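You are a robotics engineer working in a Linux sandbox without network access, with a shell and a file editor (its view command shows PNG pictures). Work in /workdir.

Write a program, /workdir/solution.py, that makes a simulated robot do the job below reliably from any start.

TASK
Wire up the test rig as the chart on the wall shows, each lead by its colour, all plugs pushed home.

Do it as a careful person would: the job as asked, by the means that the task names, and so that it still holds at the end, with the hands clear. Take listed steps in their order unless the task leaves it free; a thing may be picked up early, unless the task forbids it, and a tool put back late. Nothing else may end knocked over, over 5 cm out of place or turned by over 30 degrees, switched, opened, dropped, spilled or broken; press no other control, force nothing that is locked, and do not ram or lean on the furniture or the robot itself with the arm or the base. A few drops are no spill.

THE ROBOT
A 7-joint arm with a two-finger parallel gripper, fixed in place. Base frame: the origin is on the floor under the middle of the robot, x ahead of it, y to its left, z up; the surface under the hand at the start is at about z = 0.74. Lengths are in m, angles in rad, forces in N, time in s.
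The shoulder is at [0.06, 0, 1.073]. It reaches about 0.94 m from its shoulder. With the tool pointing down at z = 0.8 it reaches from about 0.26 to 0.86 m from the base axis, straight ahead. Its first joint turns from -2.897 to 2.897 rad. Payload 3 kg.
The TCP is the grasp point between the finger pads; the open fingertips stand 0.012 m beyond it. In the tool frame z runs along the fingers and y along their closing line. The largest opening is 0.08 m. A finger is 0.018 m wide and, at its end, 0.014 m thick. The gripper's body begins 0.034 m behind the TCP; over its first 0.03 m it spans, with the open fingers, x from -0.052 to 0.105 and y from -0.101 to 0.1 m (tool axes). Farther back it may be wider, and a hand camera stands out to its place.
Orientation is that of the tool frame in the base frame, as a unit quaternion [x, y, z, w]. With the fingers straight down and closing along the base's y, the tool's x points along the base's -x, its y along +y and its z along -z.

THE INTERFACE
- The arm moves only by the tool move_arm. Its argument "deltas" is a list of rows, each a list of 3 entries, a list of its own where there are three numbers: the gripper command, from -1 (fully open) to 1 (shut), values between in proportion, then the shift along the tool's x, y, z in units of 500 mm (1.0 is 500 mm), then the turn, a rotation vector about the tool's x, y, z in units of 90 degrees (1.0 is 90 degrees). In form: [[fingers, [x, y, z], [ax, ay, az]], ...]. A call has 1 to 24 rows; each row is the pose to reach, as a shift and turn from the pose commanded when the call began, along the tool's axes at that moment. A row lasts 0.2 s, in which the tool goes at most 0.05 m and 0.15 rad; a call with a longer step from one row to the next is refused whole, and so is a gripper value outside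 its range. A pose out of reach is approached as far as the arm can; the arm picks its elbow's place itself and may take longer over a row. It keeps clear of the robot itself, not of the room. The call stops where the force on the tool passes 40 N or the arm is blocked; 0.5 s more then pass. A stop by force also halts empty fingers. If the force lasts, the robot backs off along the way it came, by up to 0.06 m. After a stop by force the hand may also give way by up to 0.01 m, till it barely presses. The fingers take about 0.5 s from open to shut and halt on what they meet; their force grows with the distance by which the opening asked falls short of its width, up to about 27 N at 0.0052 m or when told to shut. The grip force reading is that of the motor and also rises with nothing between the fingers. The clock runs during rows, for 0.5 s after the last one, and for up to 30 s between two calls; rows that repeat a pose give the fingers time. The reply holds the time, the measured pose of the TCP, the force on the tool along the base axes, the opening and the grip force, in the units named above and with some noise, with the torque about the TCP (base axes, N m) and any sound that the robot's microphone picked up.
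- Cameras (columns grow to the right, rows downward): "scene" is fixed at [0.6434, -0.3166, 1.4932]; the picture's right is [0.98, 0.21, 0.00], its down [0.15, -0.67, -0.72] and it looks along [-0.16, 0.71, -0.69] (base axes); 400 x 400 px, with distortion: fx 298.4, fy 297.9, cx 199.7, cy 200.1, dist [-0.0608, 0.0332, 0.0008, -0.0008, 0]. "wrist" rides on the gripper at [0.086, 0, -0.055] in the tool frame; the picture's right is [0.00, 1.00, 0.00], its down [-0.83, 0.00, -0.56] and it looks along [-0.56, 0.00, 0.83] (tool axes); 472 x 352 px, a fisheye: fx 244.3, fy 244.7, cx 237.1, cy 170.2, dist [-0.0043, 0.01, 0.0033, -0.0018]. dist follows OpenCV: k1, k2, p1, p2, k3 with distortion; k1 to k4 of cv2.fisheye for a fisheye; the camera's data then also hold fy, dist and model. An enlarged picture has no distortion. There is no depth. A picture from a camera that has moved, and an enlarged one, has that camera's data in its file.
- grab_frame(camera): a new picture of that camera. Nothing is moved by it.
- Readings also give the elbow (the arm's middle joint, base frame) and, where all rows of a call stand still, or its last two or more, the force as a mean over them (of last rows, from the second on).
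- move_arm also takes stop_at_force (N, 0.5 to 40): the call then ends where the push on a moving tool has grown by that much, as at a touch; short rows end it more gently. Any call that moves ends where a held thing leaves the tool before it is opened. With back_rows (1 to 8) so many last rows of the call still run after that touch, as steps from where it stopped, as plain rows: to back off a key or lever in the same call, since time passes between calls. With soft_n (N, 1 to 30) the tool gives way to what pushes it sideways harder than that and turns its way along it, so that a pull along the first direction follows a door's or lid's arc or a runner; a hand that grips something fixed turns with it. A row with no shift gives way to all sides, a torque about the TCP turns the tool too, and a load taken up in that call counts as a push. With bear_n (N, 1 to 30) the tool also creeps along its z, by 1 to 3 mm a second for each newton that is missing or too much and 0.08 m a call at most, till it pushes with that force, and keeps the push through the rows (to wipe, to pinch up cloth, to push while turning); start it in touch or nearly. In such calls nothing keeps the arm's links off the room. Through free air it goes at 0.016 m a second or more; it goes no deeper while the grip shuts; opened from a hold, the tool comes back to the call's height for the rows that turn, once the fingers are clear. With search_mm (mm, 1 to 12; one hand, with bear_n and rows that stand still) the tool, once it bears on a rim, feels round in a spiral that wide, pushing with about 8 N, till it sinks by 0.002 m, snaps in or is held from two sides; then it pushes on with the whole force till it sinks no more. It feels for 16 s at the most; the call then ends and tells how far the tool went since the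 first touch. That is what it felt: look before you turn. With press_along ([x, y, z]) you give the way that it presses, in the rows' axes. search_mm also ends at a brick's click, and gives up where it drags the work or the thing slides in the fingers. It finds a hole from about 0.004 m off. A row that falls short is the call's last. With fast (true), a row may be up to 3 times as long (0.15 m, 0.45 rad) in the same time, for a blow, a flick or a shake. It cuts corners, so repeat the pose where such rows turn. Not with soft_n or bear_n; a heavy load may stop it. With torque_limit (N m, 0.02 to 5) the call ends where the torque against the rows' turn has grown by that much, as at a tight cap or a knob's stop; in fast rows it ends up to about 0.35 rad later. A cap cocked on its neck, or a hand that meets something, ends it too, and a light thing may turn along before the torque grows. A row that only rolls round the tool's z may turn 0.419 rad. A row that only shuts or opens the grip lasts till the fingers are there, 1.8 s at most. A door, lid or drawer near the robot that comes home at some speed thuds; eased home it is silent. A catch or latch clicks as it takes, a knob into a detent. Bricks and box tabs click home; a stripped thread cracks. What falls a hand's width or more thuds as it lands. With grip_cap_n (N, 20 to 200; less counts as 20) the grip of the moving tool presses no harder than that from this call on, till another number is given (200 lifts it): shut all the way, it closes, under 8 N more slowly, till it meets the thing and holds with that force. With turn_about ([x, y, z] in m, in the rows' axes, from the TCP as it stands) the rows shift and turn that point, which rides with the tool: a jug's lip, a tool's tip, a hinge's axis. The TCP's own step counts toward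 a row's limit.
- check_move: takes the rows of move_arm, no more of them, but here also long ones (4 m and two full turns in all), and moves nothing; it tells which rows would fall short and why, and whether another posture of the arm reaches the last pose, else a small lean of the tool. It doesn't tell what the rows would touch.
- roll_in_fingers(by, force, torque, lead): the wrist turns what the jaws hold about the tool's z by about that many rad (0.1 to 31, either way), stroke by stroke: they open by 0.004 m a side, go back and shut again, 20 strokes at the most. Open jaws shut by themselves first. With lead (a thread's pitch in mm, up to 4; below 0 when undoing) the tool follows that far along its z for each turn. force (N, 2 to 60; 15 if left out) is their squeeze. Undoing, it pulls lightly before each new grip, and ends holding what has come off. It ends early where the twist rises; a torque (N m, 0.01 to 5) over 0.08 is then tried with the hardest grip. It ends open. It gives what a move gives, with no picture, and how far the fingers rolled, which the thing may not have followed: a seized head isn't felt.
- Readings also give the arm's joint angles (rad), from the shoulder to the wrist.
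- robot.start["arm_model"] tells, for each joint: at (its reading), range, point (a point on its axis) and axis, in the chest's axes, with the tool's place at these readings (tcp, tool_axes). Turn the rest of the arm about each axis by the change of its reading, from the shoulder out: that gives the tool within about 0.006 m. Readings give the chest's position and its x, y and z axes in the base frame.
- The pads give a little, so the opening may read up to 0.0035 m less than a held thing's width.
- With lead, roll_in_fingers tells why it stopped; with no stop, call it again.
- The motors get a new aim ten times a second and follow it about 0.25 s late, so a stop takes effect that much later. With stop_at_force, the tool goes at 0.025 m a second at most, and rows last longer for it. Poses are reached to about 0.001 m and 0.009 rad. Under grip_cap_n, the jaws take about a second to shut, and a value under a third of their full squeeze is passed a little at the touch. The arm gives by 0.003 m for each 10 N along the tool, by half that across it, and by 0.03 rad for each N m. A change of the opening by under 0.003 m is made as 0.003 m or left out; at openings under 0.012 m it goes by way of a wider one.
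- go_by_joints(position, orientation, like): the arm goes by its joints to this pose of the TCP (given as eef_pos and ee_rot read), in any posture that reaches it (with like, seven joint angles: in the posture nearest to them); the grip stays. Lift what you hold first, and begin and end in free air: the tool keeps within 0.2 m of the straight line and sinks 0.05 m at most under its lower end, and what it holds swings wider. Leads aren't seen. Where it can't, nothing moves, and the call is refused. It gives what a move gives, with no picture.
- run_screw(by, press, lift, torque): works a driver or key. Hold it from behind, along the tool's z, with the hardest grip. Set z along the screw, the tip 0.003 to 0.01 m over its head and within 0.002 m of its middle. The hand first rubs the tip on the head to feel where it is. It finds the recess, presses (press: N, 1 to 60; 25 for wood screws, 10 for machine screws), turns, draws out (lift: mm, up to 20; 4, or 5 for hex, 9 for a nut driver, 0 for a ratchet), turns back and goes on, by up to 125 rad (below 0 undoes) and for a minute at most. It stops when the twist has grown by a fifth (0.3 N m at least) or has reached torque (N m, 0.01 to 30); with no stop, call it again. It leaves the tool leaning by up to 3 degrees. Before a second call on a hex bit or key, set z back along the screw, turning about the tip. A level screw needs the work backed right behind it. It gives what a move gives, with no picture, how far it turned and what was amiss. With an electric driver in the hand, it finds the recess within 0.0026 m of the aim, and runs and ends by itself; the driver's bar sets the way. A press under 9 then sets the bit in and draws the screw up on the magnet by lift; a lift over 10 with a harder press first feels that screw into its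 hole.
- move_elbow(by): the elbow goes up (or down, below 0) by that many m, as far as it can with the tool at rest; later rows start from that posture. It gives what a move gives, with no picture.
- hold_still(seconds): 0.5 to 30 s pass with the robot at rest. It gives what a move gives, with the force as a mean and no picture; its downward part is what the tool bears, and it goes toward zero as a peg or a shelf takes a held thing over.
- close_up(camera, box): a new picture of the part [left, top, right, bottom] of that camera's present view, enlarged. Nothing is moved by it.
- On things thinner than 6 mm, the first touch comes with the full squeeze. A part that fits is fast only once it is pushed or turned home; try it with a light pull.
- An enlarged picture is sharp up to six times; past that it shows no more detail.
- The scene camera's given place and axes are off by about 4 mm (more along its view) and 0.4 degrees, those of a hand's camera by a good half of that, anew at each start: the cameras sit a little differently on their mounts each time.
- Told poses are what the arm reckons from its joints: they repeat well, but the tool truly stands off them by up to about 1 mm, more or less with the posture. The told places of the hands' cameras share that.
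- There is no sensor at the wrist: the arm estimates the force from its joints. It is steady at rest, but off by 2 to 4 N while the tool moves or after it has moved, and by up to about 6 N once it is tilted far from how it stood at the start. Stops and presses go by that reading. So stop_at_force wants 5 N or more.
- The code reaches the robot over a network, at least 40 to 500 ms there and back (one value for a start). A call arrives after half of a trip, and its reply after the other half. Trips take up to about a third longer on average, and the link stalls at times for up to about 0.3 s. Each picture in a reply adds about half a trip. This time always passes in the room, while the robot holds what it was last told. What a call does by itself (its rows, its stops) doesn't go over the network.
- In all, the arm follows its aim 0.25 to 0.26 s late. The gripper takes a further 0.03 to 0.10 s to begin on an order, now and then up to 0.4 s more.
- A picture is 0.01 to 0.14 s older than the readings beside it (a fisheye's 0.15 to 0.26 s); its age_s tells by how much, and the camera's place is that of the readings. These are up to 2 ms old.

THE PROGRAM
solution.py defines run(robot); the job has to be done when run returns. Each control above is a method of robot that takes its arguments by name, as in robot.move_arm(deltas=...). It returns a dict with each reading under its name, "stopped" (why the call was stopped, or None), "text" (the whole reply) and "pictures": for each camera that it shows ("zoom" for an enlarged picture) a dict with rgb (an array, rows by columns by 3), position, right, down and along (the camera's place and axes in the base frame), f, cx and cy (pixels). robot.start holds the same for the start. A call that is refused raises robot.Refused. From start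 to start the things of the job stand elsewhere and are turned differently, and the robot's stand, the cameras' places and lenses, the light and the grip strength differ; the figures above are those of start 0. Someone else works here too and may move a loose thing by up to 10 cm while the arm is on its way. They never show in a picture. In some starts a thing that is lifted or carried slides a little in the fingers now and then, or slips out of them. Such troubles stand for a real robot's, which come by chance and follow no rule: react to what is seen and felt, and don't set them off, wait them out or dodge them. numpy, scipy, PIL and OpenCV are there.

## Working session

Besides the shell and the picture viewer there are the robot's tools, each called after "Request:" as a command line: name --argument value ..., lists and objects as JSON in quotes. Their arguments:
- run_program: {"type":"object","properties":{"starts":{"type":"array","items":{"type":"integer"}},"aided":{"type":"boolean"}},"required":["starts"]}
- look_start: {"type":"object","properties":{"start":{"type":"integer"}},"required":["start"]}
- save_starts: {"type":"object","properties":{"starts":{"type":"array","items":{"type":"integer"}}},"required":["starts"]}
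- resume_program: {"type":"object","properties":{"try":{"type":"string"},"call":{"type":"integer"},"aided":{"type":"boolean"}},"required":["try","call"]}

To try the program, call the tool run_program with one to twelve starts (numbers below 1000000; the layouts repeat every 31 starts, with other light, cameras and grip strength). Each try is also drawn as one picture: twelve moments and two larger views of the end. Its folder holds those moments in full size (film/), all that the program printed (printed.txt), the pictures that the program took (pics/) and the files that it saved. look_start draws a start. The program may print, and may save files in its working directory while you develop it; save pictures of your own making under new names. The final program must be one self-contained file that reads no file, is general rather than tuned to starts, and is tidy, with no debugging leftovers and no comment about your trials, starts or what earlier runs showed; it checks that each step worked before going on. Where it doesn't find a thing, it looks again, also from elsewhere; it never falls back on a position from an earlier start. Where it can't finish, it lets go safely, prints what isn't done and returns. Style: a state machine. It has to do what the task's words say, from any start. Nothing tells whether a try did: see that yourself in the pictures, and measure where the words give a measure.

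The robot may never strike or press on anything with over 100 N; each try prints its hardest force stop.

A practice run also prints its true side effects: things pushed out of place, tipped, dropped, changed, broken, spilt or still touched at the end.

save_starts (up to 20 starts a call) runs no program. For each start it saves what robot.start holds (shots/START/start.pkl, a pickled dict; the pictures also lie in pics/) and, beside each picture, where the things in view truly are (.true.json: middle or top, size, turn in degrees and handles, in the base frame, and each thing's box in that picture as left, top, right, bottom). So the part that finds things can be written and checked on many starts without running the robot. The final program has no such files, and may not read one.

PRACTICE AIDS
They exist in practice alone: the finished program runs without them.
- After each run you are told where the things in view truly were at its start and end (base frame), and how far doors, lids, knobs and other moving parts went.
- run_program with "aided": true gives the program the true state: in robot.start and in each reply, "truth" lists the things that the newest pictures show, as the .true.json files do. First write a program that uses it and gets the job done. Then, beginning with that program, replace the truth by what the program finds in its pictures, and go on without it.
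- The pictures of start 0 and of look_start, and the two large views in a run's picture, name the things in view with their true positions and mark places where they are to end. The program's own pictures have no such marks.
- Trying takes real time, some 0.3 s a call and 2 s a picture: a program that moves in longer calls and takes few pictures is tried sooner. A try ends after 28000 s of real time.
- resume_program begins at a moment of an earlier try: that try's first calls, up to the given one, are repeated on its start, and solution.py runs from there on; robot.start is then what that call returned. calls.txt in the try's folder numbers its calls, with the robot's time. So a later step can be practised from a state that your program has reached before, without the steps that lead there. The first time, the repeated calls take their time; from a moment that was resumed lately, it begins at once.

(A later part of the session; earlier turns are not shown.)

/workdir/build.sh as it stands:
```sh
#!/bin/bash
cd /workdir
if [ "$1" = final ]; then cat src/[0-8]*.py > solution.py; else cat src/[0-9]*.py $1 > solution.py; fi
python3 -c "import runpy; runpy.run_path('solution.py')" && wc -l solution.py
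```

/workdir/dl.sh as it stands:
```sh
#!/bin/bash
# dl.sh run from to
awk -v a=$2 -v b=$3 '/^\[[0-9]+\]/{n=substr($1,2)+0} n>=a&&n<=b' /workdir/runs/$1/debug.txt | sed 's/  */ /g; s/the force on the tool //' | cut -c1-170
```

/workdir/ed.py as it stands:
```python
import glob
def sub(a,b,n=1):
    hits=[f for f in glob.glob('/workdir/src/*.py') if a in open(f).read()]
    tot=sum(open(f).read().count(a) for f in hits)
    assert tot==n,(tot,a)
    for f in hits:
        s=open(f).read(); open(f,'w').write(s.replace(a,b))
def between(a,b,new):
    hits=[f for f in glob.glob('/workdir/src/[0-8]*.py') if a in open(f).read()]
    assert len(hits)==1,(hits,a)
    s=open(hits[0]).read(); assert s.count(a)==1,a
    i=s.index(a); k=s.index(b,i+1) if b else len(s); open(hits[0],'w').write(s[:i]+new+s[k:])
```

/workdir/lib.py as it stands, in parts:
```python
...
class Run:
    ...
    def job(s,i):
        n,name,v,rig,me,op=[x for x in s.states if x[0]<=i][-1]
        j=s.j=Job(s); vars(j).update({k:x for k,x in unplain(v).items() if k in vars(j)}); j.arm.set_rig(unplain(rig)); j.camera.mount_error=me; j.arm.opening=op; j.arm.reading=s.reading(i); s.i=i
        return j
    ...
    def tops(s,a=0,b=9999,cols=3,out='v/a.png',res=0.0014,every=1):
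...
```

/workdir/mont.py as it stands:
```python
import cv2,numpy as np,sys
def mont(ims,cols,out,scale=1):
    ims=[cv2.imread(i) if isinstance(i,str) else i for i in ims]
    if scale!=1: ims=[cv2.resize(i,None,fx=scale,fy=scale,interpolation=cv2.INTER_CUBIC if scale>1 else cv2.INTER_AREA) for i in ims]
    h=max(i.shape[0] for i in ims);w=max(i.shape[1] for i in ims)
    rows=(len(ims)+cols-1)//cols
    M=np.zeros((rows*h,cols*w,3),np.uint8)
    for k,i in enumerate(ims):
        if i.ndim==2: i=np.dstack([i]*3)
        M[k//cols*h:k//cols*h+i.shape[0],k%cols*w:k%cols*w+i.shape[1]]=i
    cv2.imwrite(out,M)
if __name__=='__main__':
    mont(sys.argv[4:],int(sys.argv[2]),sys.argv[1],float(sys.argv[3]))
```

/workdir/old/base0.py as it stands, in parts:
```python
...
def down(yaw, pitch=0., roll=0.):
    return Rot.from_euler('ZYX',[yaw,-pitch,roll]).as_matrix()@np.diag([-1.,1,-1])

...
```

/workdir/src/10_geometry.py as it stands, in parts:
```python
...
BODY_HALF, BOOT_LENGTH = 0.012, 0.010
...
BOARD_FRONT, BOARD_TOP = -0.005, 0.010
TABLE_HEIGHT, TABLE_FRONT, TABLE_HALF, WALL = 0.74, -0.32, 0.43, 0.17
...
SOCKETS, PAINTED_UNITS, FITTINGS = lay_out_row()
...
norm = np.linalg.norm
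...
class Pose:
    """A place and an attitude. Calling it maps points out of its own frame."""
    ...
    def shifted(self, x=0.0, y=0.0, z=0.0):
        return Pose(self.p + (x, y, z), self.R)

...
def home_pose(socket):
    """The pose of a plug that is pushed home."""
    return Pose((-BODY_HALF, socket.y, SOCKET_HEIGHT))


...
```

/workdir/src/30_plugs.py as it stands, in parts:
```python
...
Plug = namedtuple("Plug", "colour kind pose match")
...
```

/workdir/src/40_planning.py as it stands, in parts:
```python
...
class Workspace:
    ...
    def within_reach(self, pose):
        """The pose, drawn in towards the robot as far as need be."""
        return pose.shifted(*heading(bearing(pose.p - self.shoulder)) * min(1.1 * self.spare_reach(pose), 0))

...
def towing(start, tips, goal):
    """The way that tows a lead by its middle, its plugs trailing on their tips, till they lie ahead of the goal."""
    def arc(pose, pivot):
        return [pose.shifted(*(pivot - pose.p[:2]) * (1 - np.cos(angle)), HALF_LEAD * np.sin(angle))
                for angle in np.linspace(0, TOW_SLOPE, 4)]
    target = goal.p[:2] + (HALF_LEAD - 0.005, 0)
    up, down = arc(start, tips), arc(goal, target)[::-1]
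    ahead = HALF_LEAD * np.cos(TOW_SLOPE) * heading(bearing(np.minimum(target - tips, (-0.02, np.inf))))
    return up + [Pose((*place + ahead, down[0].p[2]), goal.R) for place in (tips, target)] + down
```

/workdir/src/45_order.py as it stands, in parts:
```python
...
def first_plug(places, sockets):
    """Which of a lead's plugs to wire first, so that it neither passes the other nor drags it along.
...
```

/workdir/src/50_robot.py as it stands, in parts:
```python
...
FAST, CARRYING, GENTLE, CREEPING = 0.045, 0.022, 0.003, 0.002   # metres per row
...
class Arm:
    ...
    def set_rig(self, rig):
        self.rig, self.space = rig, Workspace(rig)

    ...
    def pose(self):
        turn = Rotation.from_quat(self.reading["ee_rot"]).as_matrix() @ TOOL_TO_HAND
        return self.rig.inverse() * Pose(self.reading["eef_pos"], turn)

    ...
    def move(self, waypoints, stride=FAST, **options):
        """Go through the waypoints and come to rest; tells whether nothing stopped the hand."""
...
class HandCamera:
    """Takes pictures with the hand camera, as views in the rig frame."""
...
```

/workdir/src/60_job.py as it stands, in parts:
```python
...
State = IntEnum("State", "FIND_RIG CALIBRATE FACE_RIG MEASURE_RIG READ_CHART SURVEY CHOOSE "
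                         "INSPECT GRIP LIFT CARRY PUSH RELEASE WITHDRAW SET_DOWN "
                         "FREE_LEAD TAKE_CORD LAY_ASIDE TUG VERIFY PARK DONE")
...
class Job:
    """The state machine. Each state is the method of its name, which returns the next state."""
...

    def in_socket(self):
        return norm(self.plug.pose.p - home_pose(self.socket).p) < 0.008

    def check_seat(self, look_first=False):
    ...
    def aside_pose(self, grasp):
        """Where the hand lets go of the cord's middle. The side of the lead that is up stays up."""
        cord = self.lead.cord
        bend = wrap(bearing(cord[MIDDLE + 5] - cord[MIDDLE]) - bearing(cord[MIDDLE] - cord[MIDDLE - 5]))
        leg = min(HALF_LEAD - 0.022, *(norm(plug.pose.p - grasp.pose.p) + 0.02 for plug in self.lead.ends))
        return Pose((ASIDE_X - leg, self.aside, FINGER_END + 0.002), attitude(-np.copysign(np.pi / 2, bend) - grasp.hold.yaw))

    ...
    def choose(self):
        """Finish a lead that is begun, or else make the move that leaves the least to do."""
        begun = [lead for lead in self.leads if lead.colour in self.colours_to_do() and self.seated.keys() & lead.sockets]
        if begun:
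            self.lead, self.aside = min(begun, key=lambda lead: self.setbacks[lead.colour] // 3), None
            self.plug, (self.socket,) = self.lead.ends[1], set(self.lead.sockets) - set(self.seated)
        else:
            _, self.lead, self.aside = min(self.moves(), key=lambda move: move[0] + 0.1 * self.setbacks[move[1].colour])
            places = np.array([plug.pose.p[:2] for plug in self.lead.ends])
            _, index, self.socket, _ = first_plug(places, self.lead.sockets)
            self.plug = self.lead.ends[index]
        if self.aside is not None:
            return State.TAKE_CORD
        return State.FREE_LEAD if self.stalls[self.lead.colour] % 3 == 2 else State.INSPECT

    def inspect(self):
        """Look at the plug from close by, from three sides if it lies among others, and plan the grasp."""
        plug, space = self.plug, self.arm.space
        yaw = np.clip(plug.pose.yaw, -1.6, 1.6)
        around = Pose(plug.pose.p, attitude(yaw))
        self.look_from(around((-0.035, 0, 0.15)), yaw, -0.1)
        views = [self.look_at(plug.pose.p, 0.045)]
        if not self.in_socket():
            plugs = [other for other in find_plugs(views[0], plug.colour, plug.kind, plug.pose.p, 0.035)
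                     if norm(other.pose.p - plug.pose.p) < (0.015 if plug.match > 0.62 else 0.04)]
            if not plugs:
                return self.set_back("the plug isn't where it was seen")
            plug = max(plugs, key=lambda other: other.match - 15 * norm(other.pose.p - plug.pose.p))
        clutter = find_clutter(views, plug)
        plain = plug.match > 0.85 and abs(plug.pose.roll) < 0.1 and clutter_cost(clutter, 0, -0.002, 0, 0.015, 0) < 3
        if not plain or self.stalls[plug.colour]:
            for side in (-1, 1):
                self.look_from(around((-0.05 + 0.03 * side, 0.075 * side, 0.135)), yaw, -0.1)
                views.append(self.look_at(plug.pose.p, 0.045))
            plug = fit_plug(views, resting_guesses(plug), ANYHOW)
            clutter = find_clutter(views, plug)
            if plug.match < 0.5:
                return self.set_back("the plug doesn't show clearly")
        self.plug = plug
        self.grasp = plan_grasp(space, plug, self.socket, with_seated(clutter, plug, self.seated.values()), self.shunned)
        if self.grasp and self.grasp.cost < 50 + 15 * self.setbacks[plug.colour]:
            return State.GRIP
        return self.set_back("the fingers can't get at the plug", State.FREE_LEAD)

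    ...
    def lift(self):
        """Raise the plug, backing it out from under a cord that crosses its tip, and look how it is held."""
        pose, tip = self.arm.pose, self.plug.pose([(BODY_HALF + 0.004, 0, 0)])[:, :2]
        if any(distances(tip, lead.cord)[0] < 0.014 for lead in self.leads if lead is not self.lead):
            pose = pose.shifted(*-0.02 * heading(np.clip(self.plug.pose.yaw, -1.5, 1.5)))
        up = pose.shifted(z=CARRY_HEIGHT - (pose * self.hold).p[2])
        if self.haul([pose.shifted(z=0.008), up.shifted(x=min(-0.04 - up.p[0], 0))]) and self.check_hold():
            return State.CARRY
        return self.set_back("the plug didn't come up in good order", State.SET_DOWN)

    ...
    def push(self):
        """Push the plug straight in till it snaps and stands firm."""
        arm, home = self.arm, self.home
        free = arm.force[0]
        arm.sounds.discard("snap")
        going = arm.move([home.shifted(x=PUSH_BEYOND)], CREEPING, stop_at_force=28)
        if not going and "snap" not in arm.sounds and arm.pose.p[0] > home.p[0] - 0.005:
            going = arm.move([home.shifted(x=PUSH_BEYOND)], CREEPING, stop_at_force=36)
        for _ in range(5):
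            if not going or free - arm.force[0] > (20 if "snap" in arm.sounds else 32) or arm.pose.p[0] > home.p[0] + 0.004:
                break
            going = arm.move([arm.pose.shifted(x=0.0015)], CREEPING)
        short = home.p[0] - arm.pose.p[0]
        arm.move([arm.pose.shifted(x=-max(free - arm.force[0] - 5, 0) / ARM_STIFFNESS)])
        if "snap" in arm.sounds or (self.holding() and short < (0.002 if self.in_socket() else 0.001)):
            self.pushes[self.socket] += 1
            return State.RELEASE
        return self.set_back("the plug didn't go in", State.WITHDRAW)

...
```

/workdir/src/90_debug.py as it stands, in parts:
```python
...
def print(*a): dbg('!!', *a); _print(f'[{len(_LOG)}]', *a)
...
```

```bash
cd /workdir && sed -n 60,100p lib.py; rm -f v/a.png; python3 - <<'E'
from lib import *
r=Run('022_start2'); r.tops(0,1189,3,res=0.0018)
E
```

```text
            if i<=len(s.log) and s.log[i-1][0]!='move_arm':
                v=s.view(i); im=bgr(v)
                for n,k,p in s.fits:
                    if n==i and unplain(p).match>.4: draw(im,v,unplain(p))
                cv2.putText(im,f"{i} {[x for x in s.states if x[0]<i][-1][1]}",(4,22),0,.7,(255,255,255),2); ims.append(im)
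        mont(ims,min(cols,len(ims)),out,scale)
    def tops(s,a=0,b=9999,cols=3,out='v/a.png',res=0.0014,every=1):
        ims=[]; xs=np.arange(0.02,-0.36,-res); ys=np.arange(0.45,-0.45,-res); P=points(xs[:,None],ys,0.008)
        for k,x in enumerate(s.states[:-1]):
            if x[1]=='survey' and a<=x[0]<=b:
                j=s.job(x[0]); im=np.zeros(P.shape); W=np.zeros(P.shape[:2])+1e-9
                for i in range(x[0],s.states[k+1][0]):
                    if s.log[i][0]=='close_up':
                        v=View(unpack(s.log[i][2])['pictures']['zoom'],j.arm.rig.inverse(),j.camera.mount_error); w=v.shows(P)&(W<.5); im+=v.at(v.rgb,P)*w[...,None]; W+=w
                if W.max()<.5: continue
                im=np.ascontiguousarray(np.clip(im/W[...,None]*120/j.table_rgb,0,255).astype(np.uint8)[...,::-1]); n=unplain(s.states[min(k+2,len(s.states)-1)][2])
                px=lambda p:(int((0.45-p[1])/res),int((0.02-p[0])/res))
                if n.get('plug'): cv2.arrowedLine(im,px(n['plug'].pose.p),px((-.005,n['socket'].y) if n.get('aside') is None else (-.33,n['aside'])),(255,255,0),1,cv2.LINE_AA,0,0.04)
                cv2.putText(im,str(x[0]),(4,im.shape[0]-8),0,.7,(255,255,255),2); ims.append(im)
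        mont(ims[::every],cols,out)
def survey_of(r,k=0):
    """plugs and maps of the k-th survey of a run"""
    idx=[i for i,x in enumerate(r.states) if x[1]=='survey'][k]; n=r.states[idx][0]; j=r.job(n)
    found=[]; paint={c:0 for c in (*LEAD_HUES,'white')}; things=0
    for y in (0.3,0,-0.3):
        middle=np.array([-0.15,y,0]); v=j.look_at(middle,0.17)
        things=np.maximum(things,v.at(v.things,MAP))
        for c in paint: paint[c]=np.maximum(paint[c],v.at(v.paint[c]*v.before_rig,MAP))
        for c,kind in {j.wiring[s]:s.kind for s in j.wiring if s not in j.seated}.items(): found+=find_plugs(v,c,kind,middle,0.19)
    return j,distinct(found),paint,things
```

```bash
cd /workdir && rm -f v/a.png; python3 - <<'E'
from lib import *
r=Run('022_start2'); r.tops(890,1189,3,res=0.0018)
E
./dl.sh 022_start2 930 1130 | grep -v "fit \|hold \["
```

```text
[934] t=1290 lift
[936] t=1292 carry
 hole home [-17.2 -37.2 32.6] [ 0.2 12.3 -0. ]
[942] t=1299 push
 mv 943 [-16.3 -37.4 32.6] [ 0.2 11.8 0.1] F [-17.5 -0.4 4.9] w 0.0172 ['heard: snap']
 mv 944 [-16.2 -37.5 32.6] [ 0.2 11.7 -0. ] F [-21.9 -0.1 6.3] w 0.0172 []
 mv 945 [-16.2 -37.5 32.5] [ 0.3 12. -0.1] F [-4.5 -2.2 0.6] w 0.0172 []
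[945] t=1304 release
[948] t=1306 survey
[952] t=1308 choose
 -> white [-282.4 -383.4 3. ] [-40.7 0.2 21.1] m=0.80 socket 12 aside None under {'blue'} [('blue', 0.0)]
[952] t=1308 inspect
 plug white [-280.5 -376.8 7.5] [-39.5 0.1 24.6] m=0.95
[958] t=1318 grip
[965] t=1328 lift
!! white lead: the plug didn't come up in good order
[968] t=1331 set_down
[974] t=1342 survey
[978] t=1347 choose
 -> blue [-232.7 -341.1 6.1] [-23.3 -14.2 -5.1] m=0.71 socket 13 aside None under {'white'} [('white', 0.58), ('blue', 0.0)]
[978] t=1347 inspect
!! blue lead: the fingers can't get at the plug
[984] t=1356 free_lead
[984] t=1356 take_cord
 cord grasp [-272.2 -329.2 13.1] [-0.4 0. 0. ] cost 4 w 0.0027
[992] t=1368 tug
[994] t=1371 set_down
 mv 998 [-239.4 -359.6 22.4] [ 9.3 0.1 -0.1] F [0.1 1. 1. ] w 0.0027 stopped in row 12: changed by as much as was ask []
[1000] t=1383 survey
[1004] t=1386 choose
 -> white [-236.5 -387.7 4.3] [-20.6 0.9 16.9] m=0.71 socket 12 aside None under {'blue'} [('white', 0.61), ('blue', 0.0)]
[1004] t=1386 inspect
 plug white [-235.4 -383.6 5.4] [-22.9 -0.1 -3.4] m=0.93
[1010] t=1396 grip
[1014] t=1402 lift
[1017] t=1406 carry
 hole home [ -13.6 -315.9 32.5] [-0. 6.1 -0. ]
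 mv 1025 [ -18.4 -316.3 32.6] [0.2 5.7 0.1] F [-1.2 -1.5 0.1] w 0.0122 stopped in row 5: changed by as much as was aske []
!! short push 12 0.003 set()
[1025] t=1423 release
!! white lead: a plug isn't home
[1034] t=1432 survey
[1038] t=1436 choose
 -> white [ -10.5 -335.8 6.5] [ 7.4 0.1 90. ] m=0.76 socket 12 aside None under set() [('blue', 0.0)]
[1038] t=1436 inspect
!! white lead: the plug isn't where it was seen
[1040] t=1441 survey
[1044] t=1444 choose
 -> white [ -9.5 -337.3 5. ] [ 7.4 0.1 -0. ] m=0.76 socket 12 aside None under set() [('blue', 0.0)]
[1044] t=1444 free_lead
[1044] t=1444 take_cord
 cord grasp [-189.3 -374.5 13.1] [-12.3 -0. 0. ] cost 1 w 0.0025
[1049] t=1455 lay_aside
[1053] t=1467 survey
[1057] t=1472 choose
 -> blue [-459.8 -495.6 5. ] [-90.8 -0. 0. ] m=0.00 socket 13 aside None under set() [('blue', 0.0)]
[1057] t=1472 inspect
!! blue lead: the plug isn't where it was seen
[1059] t=1478 survey
[1063] t=1482 choose
 -> white [-231.3 -118.2 6.5] [ 4. 0. 90.] m=0.82 socket 10 aside None under set() [('blue', 0.0)]
[1063] t=1482 inspect
 plug white [-230.9 -116.4 5. ] [6.6 0.1 0. ] m=0.96
[1065] t=1487 grip
[1072] t=1496 lift
[1074] t=1498 carry
 hole home [ -15. -185.9 32. ] [-0.1 0.2 0. ]
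[1080] t=1506 push
 mv 1081 [ -14.1 -186.5 31.7] [ 0. -0.3 -0. ] F [-17.6 2.6 5. ] w 0.0122 ['heard: snap']
 mv 1082 [ -14.1 -186.5 31.7] [-0.1 -0.3 0.1] F [-25.6 4.5 7.3] w 0.0122 []
 mv 1083 [ -14.2 -186.4 31.6] [-0.1 0.1 -0. ] F [ 1.4 -1. -1.2] w 0.0122 []
[1083] t=1511 release
[1086] t=1514 survey
[1090] t=1516 choose
 -> white [-215.6 -266.2 5. ] [-91.3 0.2 0. ] m=0.72 socket 12 aside None under set() [('blue', 0.0)]
[1090] t=1516 inspect
 plug white [-215.3 -263.4 5. ] [-89.8 0.1 0. ] m=0.94
[1092] t=1522 grip
[1097] t=1529 lift
[1099] t=1530 carry
 hole home [ -13.7 -315.9 32.2] [ 0.1 5.5 -1.1]
[1105] t=1540 push
 mv 1106 [ -14.7 -316.3 33. ] [ 0.1 4.6 -0.7] F [-4. -0. 2.2] w 0.0122 stopped in row 10: changed by as much as was ask ['heard: snap']
 mv 1107 [ -14.7 -316.3 33. ] [ 0.1 4.6 -0.7] F [-4. 0.2 2.3] w 0.0122 []
[1107] t=1543 release
[1110] t=1546 survey
[1114] t=1549 choose
 -> blue [-365.3 -76.1 5. ] [91.9 0. 0. ] m=0.00 socket 11 aside None under set() [('blue', 0.0)]
[1114] t=1549 inspect
!! blue lead: the plug isn't where it was seen
[1116] t=1555 survey
[1120] t=1558 choose
 -> blue [-367.6 -75.7 5. ] [91.4 0. 0. ] m=0.00 socket 11 aside None under set() [('blue', 0.0)]
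[1120] t=1558 free_lead
[1120] t=1558 take_cord
!! blue lead: the fingers can't get at the cord
 cord grasp [-215.3 -260.1 14.7] [-89.8 6. 0. ] cost 8 w 0.0797
[1122] t=1563 survey
[1126] t=1565 choose
 -> blue [-356. -75. 5.] [88.2 0. 0. ] m=0.00 socket 11 aside None under set() [('blue', 0.0)]
[1126] t=1565 inspect
!! blue lead: the plug isn't where it was seen
[1128] t=1571 survey
```

View /workdir/v/a.png

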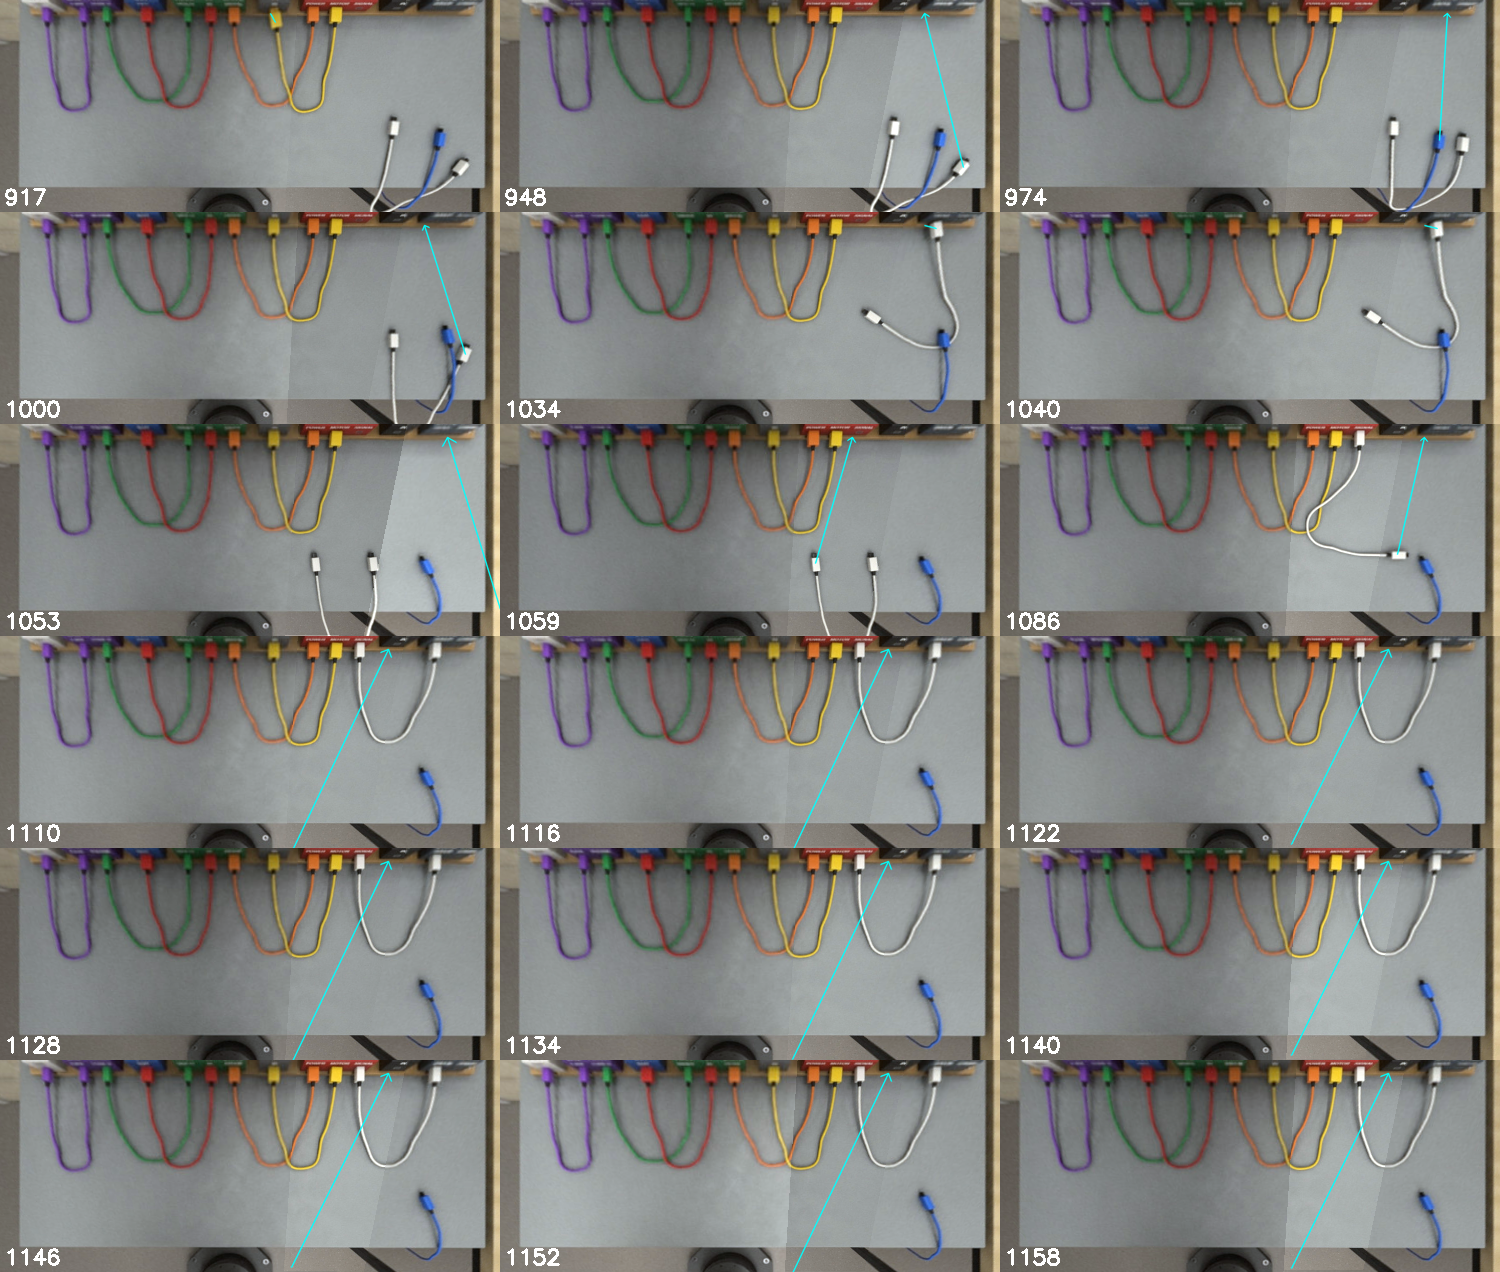

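```bash
cd /workdir && rm -f v/a.png; python3 - <<'E'
from lib import *
r=Run('022_start2'); r.tops(300,890,4,res=0.0022)
E
./dl.sh 022_start4 490 700 | grep -v "fit \|hold \[" | grep -v "^\[.*\(survey\|choose\|inspect\|grip\)"
```

```text
 plug purple [-16.7 355.9 22.1] [0.7 1.7 2.2] m=0.70
 hole home [-15.6 355.2 29.5] [ 0.8 6.1 -0.1]
[500] t=659 push
 mv 501 [-13.9 355.1 29.9] [ 0.5 5.6 -0.3] F [-17.9 -5.3 5.8] w 0.0101 ['heard: snap']
 mv 502 [-13.9 355.2 30. ] [ 0.5 5.4 -0.3] F [-23.2 -6.3 7.2] w 0.0101 []
 mv 503 [-14. 355.1 29.8] [ 0.5 6. -0. ] F [1.2 1.6 0.9] w 0.0101 []
[503] t=663 release
 -> blue [ -12. -364. 8.1] [-19.9 7.5 2.6] m=0.46 socket 13 aside None under set() [('red', 0.6), ('yellow', 0.59), ('yellow', 0.54), ('blue', 0.46), ('blue', 0.0)]
 plug blue [ -16.6 -350. 18.8] [-12.1 15.5 6.4] m=0.89
[520] t=686 lift
[522] t=687 carry
 hole home [ -13.5 -354.9 33.4] [ 0.1 4. -0. ]
[528] t=694 push
 mv 529 [ -14.9 -355. 33.3] [0. 3. 0.] F [-0.4 2.3 3. ] w 0.0117 stopped in row 10: changed by as much as was ask ['heard: snap']
 mv 530 [ -14.9 -355. 33.3] [0. 3. 0.] F [0.1 2.3 3.2] w 0.0117 []
[530] t=698 release
 -> blue [ -15.7 -270.4 5. ] [8.1 0. 0. ] m=0.00 socket 11 aside None under set() [('red', 0.58), ('yellow', 0.62), ('yellow', 0.51), ('blue', 0.0)]
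 plug blue [ -16.9 -253.8 22.7] [11.9 2. -2.8] m=0.87
 hole home [ -15.3 -254.7 30. ] [12.1 6.1 -0.1]
[548] t=723 push
 mv 549 [ -18.2 -254.4 29.9] [12.4 5.6 0.2] F [-2. 2.4 3.3] w 0.0121 stopped in row 7: changed by as much as was aske []
 mv 550 [ -17.9 -254.5 29.2] [12.1 5.2 0.4] F [-31. 7.7 10. ] w 0.0121 []
 mv 551 [ -16.7 -254. 28.3] [12.1 5. 0.4] F [-32.7 8.8 10.2] w 0.0121 []
 mv 552 [ -16.8 -254. 28. ] [12. 5.8 0.1] F [-1.2 4.3 1.9] w 0.0121 []
[552] t=728 release
!! blue lead: a plug isn't home
 -> blue [ -14.9 -267.7 5. ] [5.2 0. 0. ] m=0.00 socket 11 aside None under set() [('red', 0.55), ('yellow', 0.62), ('yellow', 0.55), ('blue', 0.0)]
 plug blue [ -14.1 -253.3 21.2] [11.9 6.5 -3.1] m=0.83
 hole home [ -16.4 -254.4 29.6] [12. 12.2 0.4]
[578] t=759 push
 mv 579 [ -18.4 -254.6 29.9] [12. 11.6 0.6] F [-25.7 7.7 7.1] w 0.0121 []
 mv 580 [ -18.2 -254.6 29.8] [11.9 11.4 0.8] F [-30.1 8.9 8. ] w 0.0121 []
 mv 581 [ -17.7 -254.3 29.6] [12. 11.3 0.6] F [-33. 10.3 8.2] w 0.0121 []
 mv 582 [ -17.7 -254.1 29.3] [12. 12.1 0.4] F [-3.7 4.4 1.2] w 0.0121 []
[582] t=764 release
!! blue lead: a plug isn't home
 -> blue [ -15.4 -267.1 5. ] [5.2 0. 0. ] m=0.00 socket 11 aside None under set() [('red', 0.56), ('yellow', 0.56), ('blue', 0.0)]
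 plug blue [ -14.3 -253.1 21.1] [11.8 6. -3.7] m=0.83
 hole home [ -15.2 -253.7 28.3] [11.6 5.5 -0.1]
[608] t=797 push
 mv 609 [ -17.1 -253.9 28.4] [11.6 5.3 0.1] F [-1.3 1. 3.3] w 0.0121 stopped in row 6: changed by as much as was aske []
 mv 610 [ -17. -254. 28.5] [11.7 4.9 0.4] F [-27.2 5.3 10.8] w 0.0121 []
 mv 611 [ -15.8 -253.7 27.4] [11.7 4.7 0.3] F [-31.3 6. 10.3] w 0.0121 []
 mv 612 [ -15.3 -253.3 26.5] [11.6 4.6 0.3] F [-32.1 6.1 9.8] w 0.0121 []
 mv 613 [ -15.3 -253.2 26.3] [11.6 5.2 0. ] F [-3. 1.8 1.3] w 0.0121 []
[613] t=803 release
!! blue lead: a plug isn't home
 -> blue [ -14.8 -267.2 5. ] [5.2 0. 0. ] m=0.00 socket 11 aside None under set() [('red', 0.54), ('yellow', 0.51), ('blue', 0.0)]
!! blue lead: the fingers can't get at the plug
[632] t=824 free_lead
[632] t=824 take_cord
 cord grasp [ -47.6 -261.9 13.8] [5.2 0. 0. ] cost 5 w 0.0031
[637] t=831 tug
[639] t=834 set_down
 -> blue [ -81.9 -247.2 5. ] [37.1 0. 0. ] m=0.71 socket 11 aside None under set() [('red', 0.55), ('yellow', 0.52), ('white', 0.59)]
 plug blue [ -79.7 -246.2 5. ] [36.7 0.1 -0. ] m=0.96
[658] t=866 lift
[660] t=868 carry
 hole home [ -15.2 -249.8 33. ] [ 0.1 0.8 -0. ]
[664] t=873 push
 mv 665 [ -13.1 -249.8 33. ] [-0. 0.5 0. ] F [-12.1 2.6 3.9] w 0.0121 ['heard: snap']
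 mv 666 [ -13.1 -249.7 33. ] [-0. 0.3 0. ] F [-18.6 3.8 6.2] w 0.0121 []
 mv 667 [ -13.1 -249.7 33. ] [-0. 0.1 0.1] F [-23.5 5. 7.6] w 0.0121 []
 mv 668 [ -13.1 -249.7 32.9] [-0. 0.7 -0.1] F [-3.6 1.8 1.1] w 0.0121 []
[668] t=878 release
 -> red [-13.9 77. 9.3] [-13.3 3.7 -7.1] m=0.76 socket 5 aside None under set() [('red', 0.59), ('yellow', 0.51)]
 plug red [-17.3 75.2 22.3] [-12.4 0.5 -7.4] m=0.91
 hole home [-13.9 75.8 29. ] [-12.8 -0.1 0.1]
[685] t=899 push
 mv 686 [-16.4 75.8 28.9] [-13. -0.6 -0.1] F [0.4 1.6 4.8] w 0.0172 stopped in row 7: changed by as much as was aske []
 mv 687 [-16.2 75.8 28.7] [-12.9 -0.9 -0.3] F [-31.1 -0.4 11.2] w 0.0172 []
 mv 688 [-16.3 75.6 28.5] [-12.6 -0.1 -0.1] F [4.5 2.1 1.8] w 0.0172 []
!! red lead: the plug didn't go in
[688] t=904 withdraw
[689] t=906 set_down
 -> yellow [ -15.9 -146.7 9. ] [-16.2 10.7 8.2] m=0.66 socket 9 aside None under set() [('red', 0.58), ('yellow', 0.51)]
[699] t=919 free_lead
[699] t=919 take_cord
 cord grasp [-181.4 -93.7 13.8] [-85. 0. 0.] cost 1 w 0.0027
```

View /workdir/v/a.png

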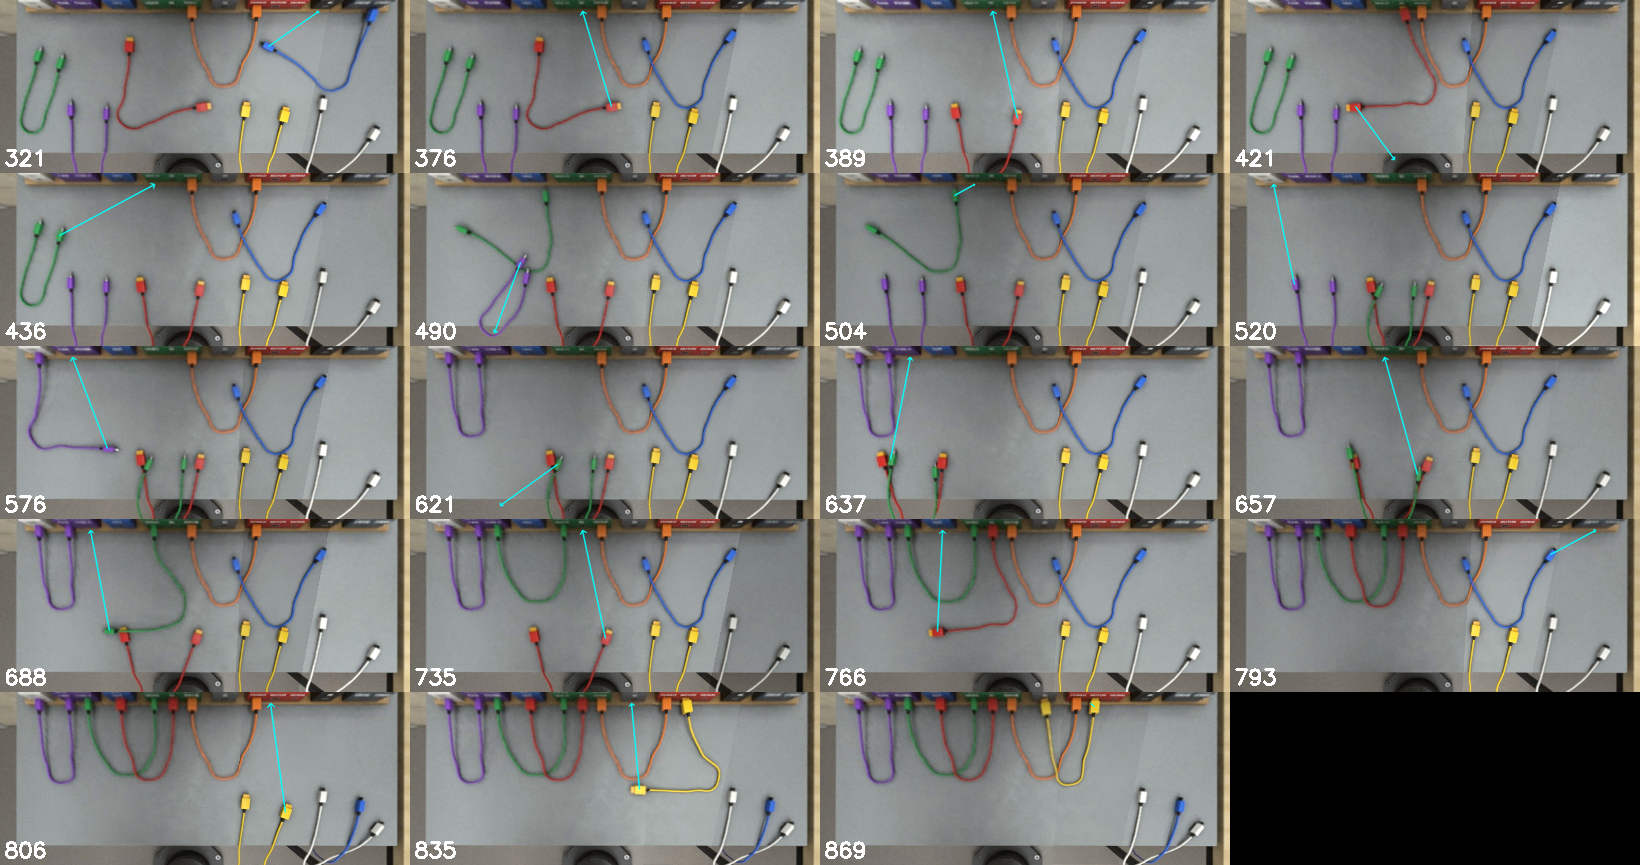

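```bash
cd /workdir && ./dl.sh 022_start2 793 806; python3 - <<'E'
from lib import *
r=Run('022_start2')
for n,name,*_ in r.states:
    if 793<=n<=806: print(n,name)
n=[x[0] for x in r.states if x[1]=='lay_aside' and 793<=x[0]<=806][0]
j=r.job(n); print(j.aside, j.grasp.pose.p, [ (p.pose.p,p.match) for p in j.lead.ends]); print(np.round(j.lead.cord*1000).T)
print(j.aside_pose(j.grasp).p)
for i in range(n,807):
    if r.log[i][0]=='move_arm': 
        j.arm.reading=r.log[i][2]; print(i+1,j.arm.pose.p,j.arm.pose.yaw,j.arm.width,len(r.log[i][1]['deltas']))
tips = np.mean([plug.pose((BODY_HALF, 0, 0))[:2] for plug in j.lead.ends], 0)
for p in towing(j.grasp.pose,tips,j.aside_pose(j.grasp)): print(p.p, j.arm.space.within_reach(p).p)
E
```

```text
[793] t=1112 survey
[797] t=1115 choose
 -> blue [ -58.2 -255.9 6.8] [-41.1 -6.8 11. ] m=0.70 socket 13 aside None under set() []
[797] t=1115 free_lead
[797] t=1115 take_cord
 cord grasp [-201.4 -188. 13.1] [-40. -0. 0.] cost 20 w 0.0029
[802] t=1126 lay_aside
[806] t=1139 survey
793 survey
797 choose
797 free_lead
797 take_cord
802 lay_aside
806 survey
-0.35 [-0.2014 -0.188   0.0131] [(array([-0.0799, -0.0692,  0.005 ]), np.float64(0.7228757028550314)), (array([-0.0582, -0.2559,  0.0068]), np.float64(0.6977006560095126))]
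[[-101. -110. -120. -129. -138. -147. -155. -164. -173. -182. -190. -198. -206. -213. -217. -217. -213. -209. -202. -193. -183. -173. -163. -154. -144. -135. -125.
  -116. -107.  -98.  -90.  -82.  -72.]
 [ -76.  -79.  -82.  -88.  -92.  -97. -103. -108. -113. -118. -123. -130. -136. -143. -152. -163. -172. -181. -188. -194. -196. -196. -200. -203. -206. -210. -213.
  -218. -223. -228. -234. -240. -243.]]
[-0.39   -0.35    0.0145]
803 [-0.2471 -0.4015  0.15  ] -1.564875256591974 0.0029 24
804 [-0.3901 -0.35    0.0138] -1.5738014607434014 0.0029 19
805 [-0.3901 -0.35    0.0139] -1.5738014607434014 0.0129 1
806 [-0.3903 -0.3503  0.059 ] -1.5738014607434014 0.0129 4
807 [-0.1039  0.0004  0.3028] 0.00034696986256857357 0.0799 15
[-0.2014 -0.188   0.0131] [-0.2014 -0.188   0.0131]
[-0.1963 -0.1872  0.0626] [-0.1963 -0.1872  0.0626]
[-0.1816 -0.1847  0.1087] [-0.1816 -0.1847  0.1087]
[-0.1581 -0.1809  0.148 ] [-0.1581 -0.1809  0.148 ]
[-0.1406 -0.2669  0.1494] [-0.1406 -0.2669  0.1494]
[-0.2888 -0.4523  0.1494] [-0.2888 -0.4523  0.1494]
[-0.3345 -0.35    0.1494] [-0.3345 -0.35    0.1494]
[-0.3646 -0.35    0.1101] [-0.3646 -0.35    0.1101]
[-0.3835 -0.35    0.064 ] [-0.3835 -0.35    0.064 ]
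[-0.39   -0.35    0.0145] [-0.39   -0.35    0.0145]
```

```bash
cd /workdir && python3 - <<'E'
from ed import *
sub('''    def in_socket(self):
        return norm(self.plug.pose.p - home_pose(self.socket).p) < 0.008
''','''    def nearly_home(self):
        home = home_pose(self.socket)
        return norm(self.plug.pose.p - home.p) < 0.004 and self.plug.pose.R[0, 0] > np.cos(0.08)
''')
sub('''        if not self.in_socket():
            plugs = [''','''        if norm(plug.pose.p - home_pose(self.socket).p) > 0.012:
            plugs = [''')
sub('''        if not self.in_socket():
            return State.LIFT''','''        if not self.nearly_home():
            return State.LIFT''')
sub('(0.002 if self.in_socket() else 0.001)','(0.002 if self.nearly_home() else 0.001)')
sub('''        """Raise the plug, backing it out from under a cord that crosses its tip, and look how it is held."""
        pose, tip = self.arm.pose, self.plug.pose([(BODY_HALF + 0.004, 0, 0)])[:, :2]
''','''        """Raise the plug, first backing it out of a socket or from under a cord, and look how it is held."""
        tip = self.plug.pose([(BODY_HALF + 0.004, 0, 0)])[:, :2]
        if tip[0, 0] > BOARD_FRONT - 0.002:
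            self.arm.move([self.arm.pose.shifted(x=-0.012)], GENTLE)
        pose = self.arm.pose
''')
sub('''            _, index, self.socket, _ = first_plug(places, self.lead.sockets)
''','''            _, index, self.socket, _ = first_plug(places, self.lead.sockets)
            if not self.lead.ends[index].match:   # out of sight
                index, (self.socket,) = 1 - index, set(self.lead.sockets) - {self.socket}
''')
sub('''    return up + [Pose((*place + ahead, down[0].p[2]), goal.R) for place in (tips, target)] + down
''','''    side = TABLE_HALF - 0.05
    return up + [Pose((x, np.clip(y, -side, side), down[0].p[2]), goal.R) for x, y in (tips + ahead, target + ahead)] + down
''')
E
grep -n "in_socket" src/*.py; ./build.sh; grep -n "^ *1110\|^ *1109\|^1110\|^1111\|^1112" runs/022_start2/calls.txt
```

```text
1672 solution.py
1109:1109 1546.1 s move_arm
1110:1110 1546.2 s close_up
1111:1111 1549.1 s move_arm
1112:1112 1549.3 s close_up
```

```bash
cd /workdir && cat exp/sv.py exp/tow.py | head -40; sed -n 1108,1116p runs/022_start2/calls.txt | cut -c1-150
```

```text
def prepare(job):
    def insp(s):
        s.look_from((-0.2,0,0.45),pitch=1.3); s.robot.grab_frame(camera='wrist')
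        return State.DONE
    Job.inspect=insp; Job.report=lambda s:None
def prepare(job):
    rng=np.random.default_rng(int(job.robot.start['eef_pos'][1]*1e4)%1000)
    done=[]
    def choose(s):
        global TOW_SLOPE
        c=[l for l in s.leads if l.colour not in done and min(p.match for p in l.ends)>0.6]
        if not c: return State.PARK
        l=min(c,key=lambda l:(len(l.under),np.mean([p.pose.p[0] for p in l.ends])))
        y0=np.mean([p.pose.p[1] for p in l.ends])
        ys=np.arange(-0.35,0.351,0.01); others=np.array([p.pose.p[:2] for o in s.leads if o is not l for p in o.ends])
        want=rng.uniform(0.03,0.22)
        cost=np.abs(np.abs(ys-y0)-want)+sum(ramp(distances(np.stack([ys*0+ASIDE_X,ys+d],1),others),0.05,0.03) for d in (-.037,0,.037))
        s.lead,s.aside,s.plug,s.socket=l,ys[cost.argmin()],l.ends[0],l.sockets[0]; done.append(l.colour)
        TOW_SLOPE=(0.9,0.7)[len(done)%2]
        print(l.colour,TOW_SLOPE,round(y0,2),round(s.aside,2))
        return State.TAKE_CORD
    Job.choose=choose; _wrap_state('choose'); Job.report=lambda s:None
1108 1544.6 s move_arm
1109 1546.1 s move_arm
1110 1546.2 s close_up
1111 1549.1 s move_arm
1112 1549.3 s close_up
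1113 1549.7 s close_up
1114 1550.1 s close_up
1115 1554.6 s move_arm
1116 1554.8 s close_up
```

```bash
cd /workdir && cat > mkres.py <<'E'
from lib import *
r=Run(sys.argv[1]); j=r.job(int(sys.argv[2]))
open('exp/res.py','w').write(f'''
def prepare(job):
    job.arm.set_rig(Pose({j.arm.rig.p.tolist()}, np.array({j.arm.rig.R.tolist()})))
    job.camera.mount_error=np.array({list(map(float,j.camera.mount_error))}); job.table_rgb=np.float32({list(map(float,j.table_rgb))})
    job.wiring=dict(zip(SOCKETS,{[j.wiring[s] for s in SOCKETS]}))
    job.seated={{SOCKETS[i]:Plug(job.wiring[SOCKETS[i]],SOCKETS[i].kind,home_pose(SOCKETS[i]),np.inf) for i in {[SOCKETS.index(s) for s in j.seated]}}}
    Job.find_rig=lambda s: State.SURVEY
_init=HandCamera.__init__
def _i(s,robot,arm):
    robot.start=dict(robot.start,pictures=robot.grab_frame(camera='wrist')['pictures']); _init(s,robot,arm)
HandCamera.__init__=_i
''')
E
python3 mkres.py 022_start2 1110 && ./build.sh exp/res.py
```

```text
1683 solution.py
```

Request:
resume_program --try "022_start2" --call 1109

```text
start 2: the program ran to its end; ended at 1951 s after 294 calls; force stops 0; side effects: none; picture: runs/023_start2/film.png
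truly, at the start (base frame, m): green lead middle [0.213, 0.586, 0.742]; green plug middle [0.294, 0.657, 0.745], turned -63.0 degrees; green plug middle [0.318, 0.611, 0.745], turned -63.0 degrees; purple lead middle [0.328, 0.523, 0.742]; purple plug middle [0.395, 0.607, 0.745], turned -53.0 degrees; purple plug middle [0.426, 0.565, 0.745], turned -53.0 degrees; orange lead middle [0.414, 0.468, 0.742]; orange plug middle [0.505, 0.523, 0.745], turned -73.0 degrees; orange plug middle [0.521, 0.474, 0.745], turned -73.0 degrees; red lead middle [0.51, 0.347, 0.742]; red plug middle [0.556, 0.443, 0.745], turned -40.0 degrees; red plug middle [0.596, 0.41, 0.745], turned -40.0 degrees; yellow lead middle [0.437, 0.254, 0.743]; yellow plug middle [0.501, 0.341, 0.746], turned -51.0 degrees; yellow plug middle [0.532, 0.299, 0.745], turned -50.0 degrees; blue lead middle [0.569, 0.258, 0.742]
truly, at the end (base frame, m): green lead middle [0.426, 0.513, 0.752]; green plug middle [0.444, 0.635, 0.763], turned -45.0 degrees; green plug middle [0.543, 0.536, 0.763], turned -45.0 degrees; purple lead middle [0.319, 0.614, 0.752]; purple plug middle [0.37, 0.708, 0.763], turned -45.0 degrees; purple plug middle [0.415, 0.663, 0.763], turned -46.0 degrees; orange lead middle [0.577, 0.36, 0.751]; orange plug middle [0.599, 0.478, 0.763], turned -45.0 degrees; orange plug middle [0.695, 0.382, 0.763], turned -45.0 degrees; red lead middle [0.461, 0.474, 0.752]; red plug middle [0.493, 0.585, 0.763], turned -45.0 degrees; red plug middle [0.571, 0.507, 0.763], turned -45.0 degrees; yellow lead middle [0.613, 0.322, 0.751]; yellow plug middle [0.647, 0.431, 0.763], turned -45.0 degrees; yellow plug middle [0.723, 0.354, 0.763], turned -47.0 degrees; blue lead middle [0.453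, 0.15, 0.619]
[11] blue lead: the fingers can't get at the plug
[37] blue lead: the fingers can't get at the plug
[62] blue lead: the fingers can't get at the plug
[88] blue lead: the fingers can't get at the plug
[114] blue lead: the fingers can't get at the plug
[140] blue lead: the fingers can't get at the plug
[163] blue lead: the fingers can't get at the plug
[189] blue lead: the fingers can't get at the plug
[212] yellow lead: a plug isn't home
[247] yellow lead: a plug isn't home
[294] Not done: blue plug into socket 12 from the left; blue plug into socket 14 from the left.
t=1951 real=455 cpu=22 calls=294
```

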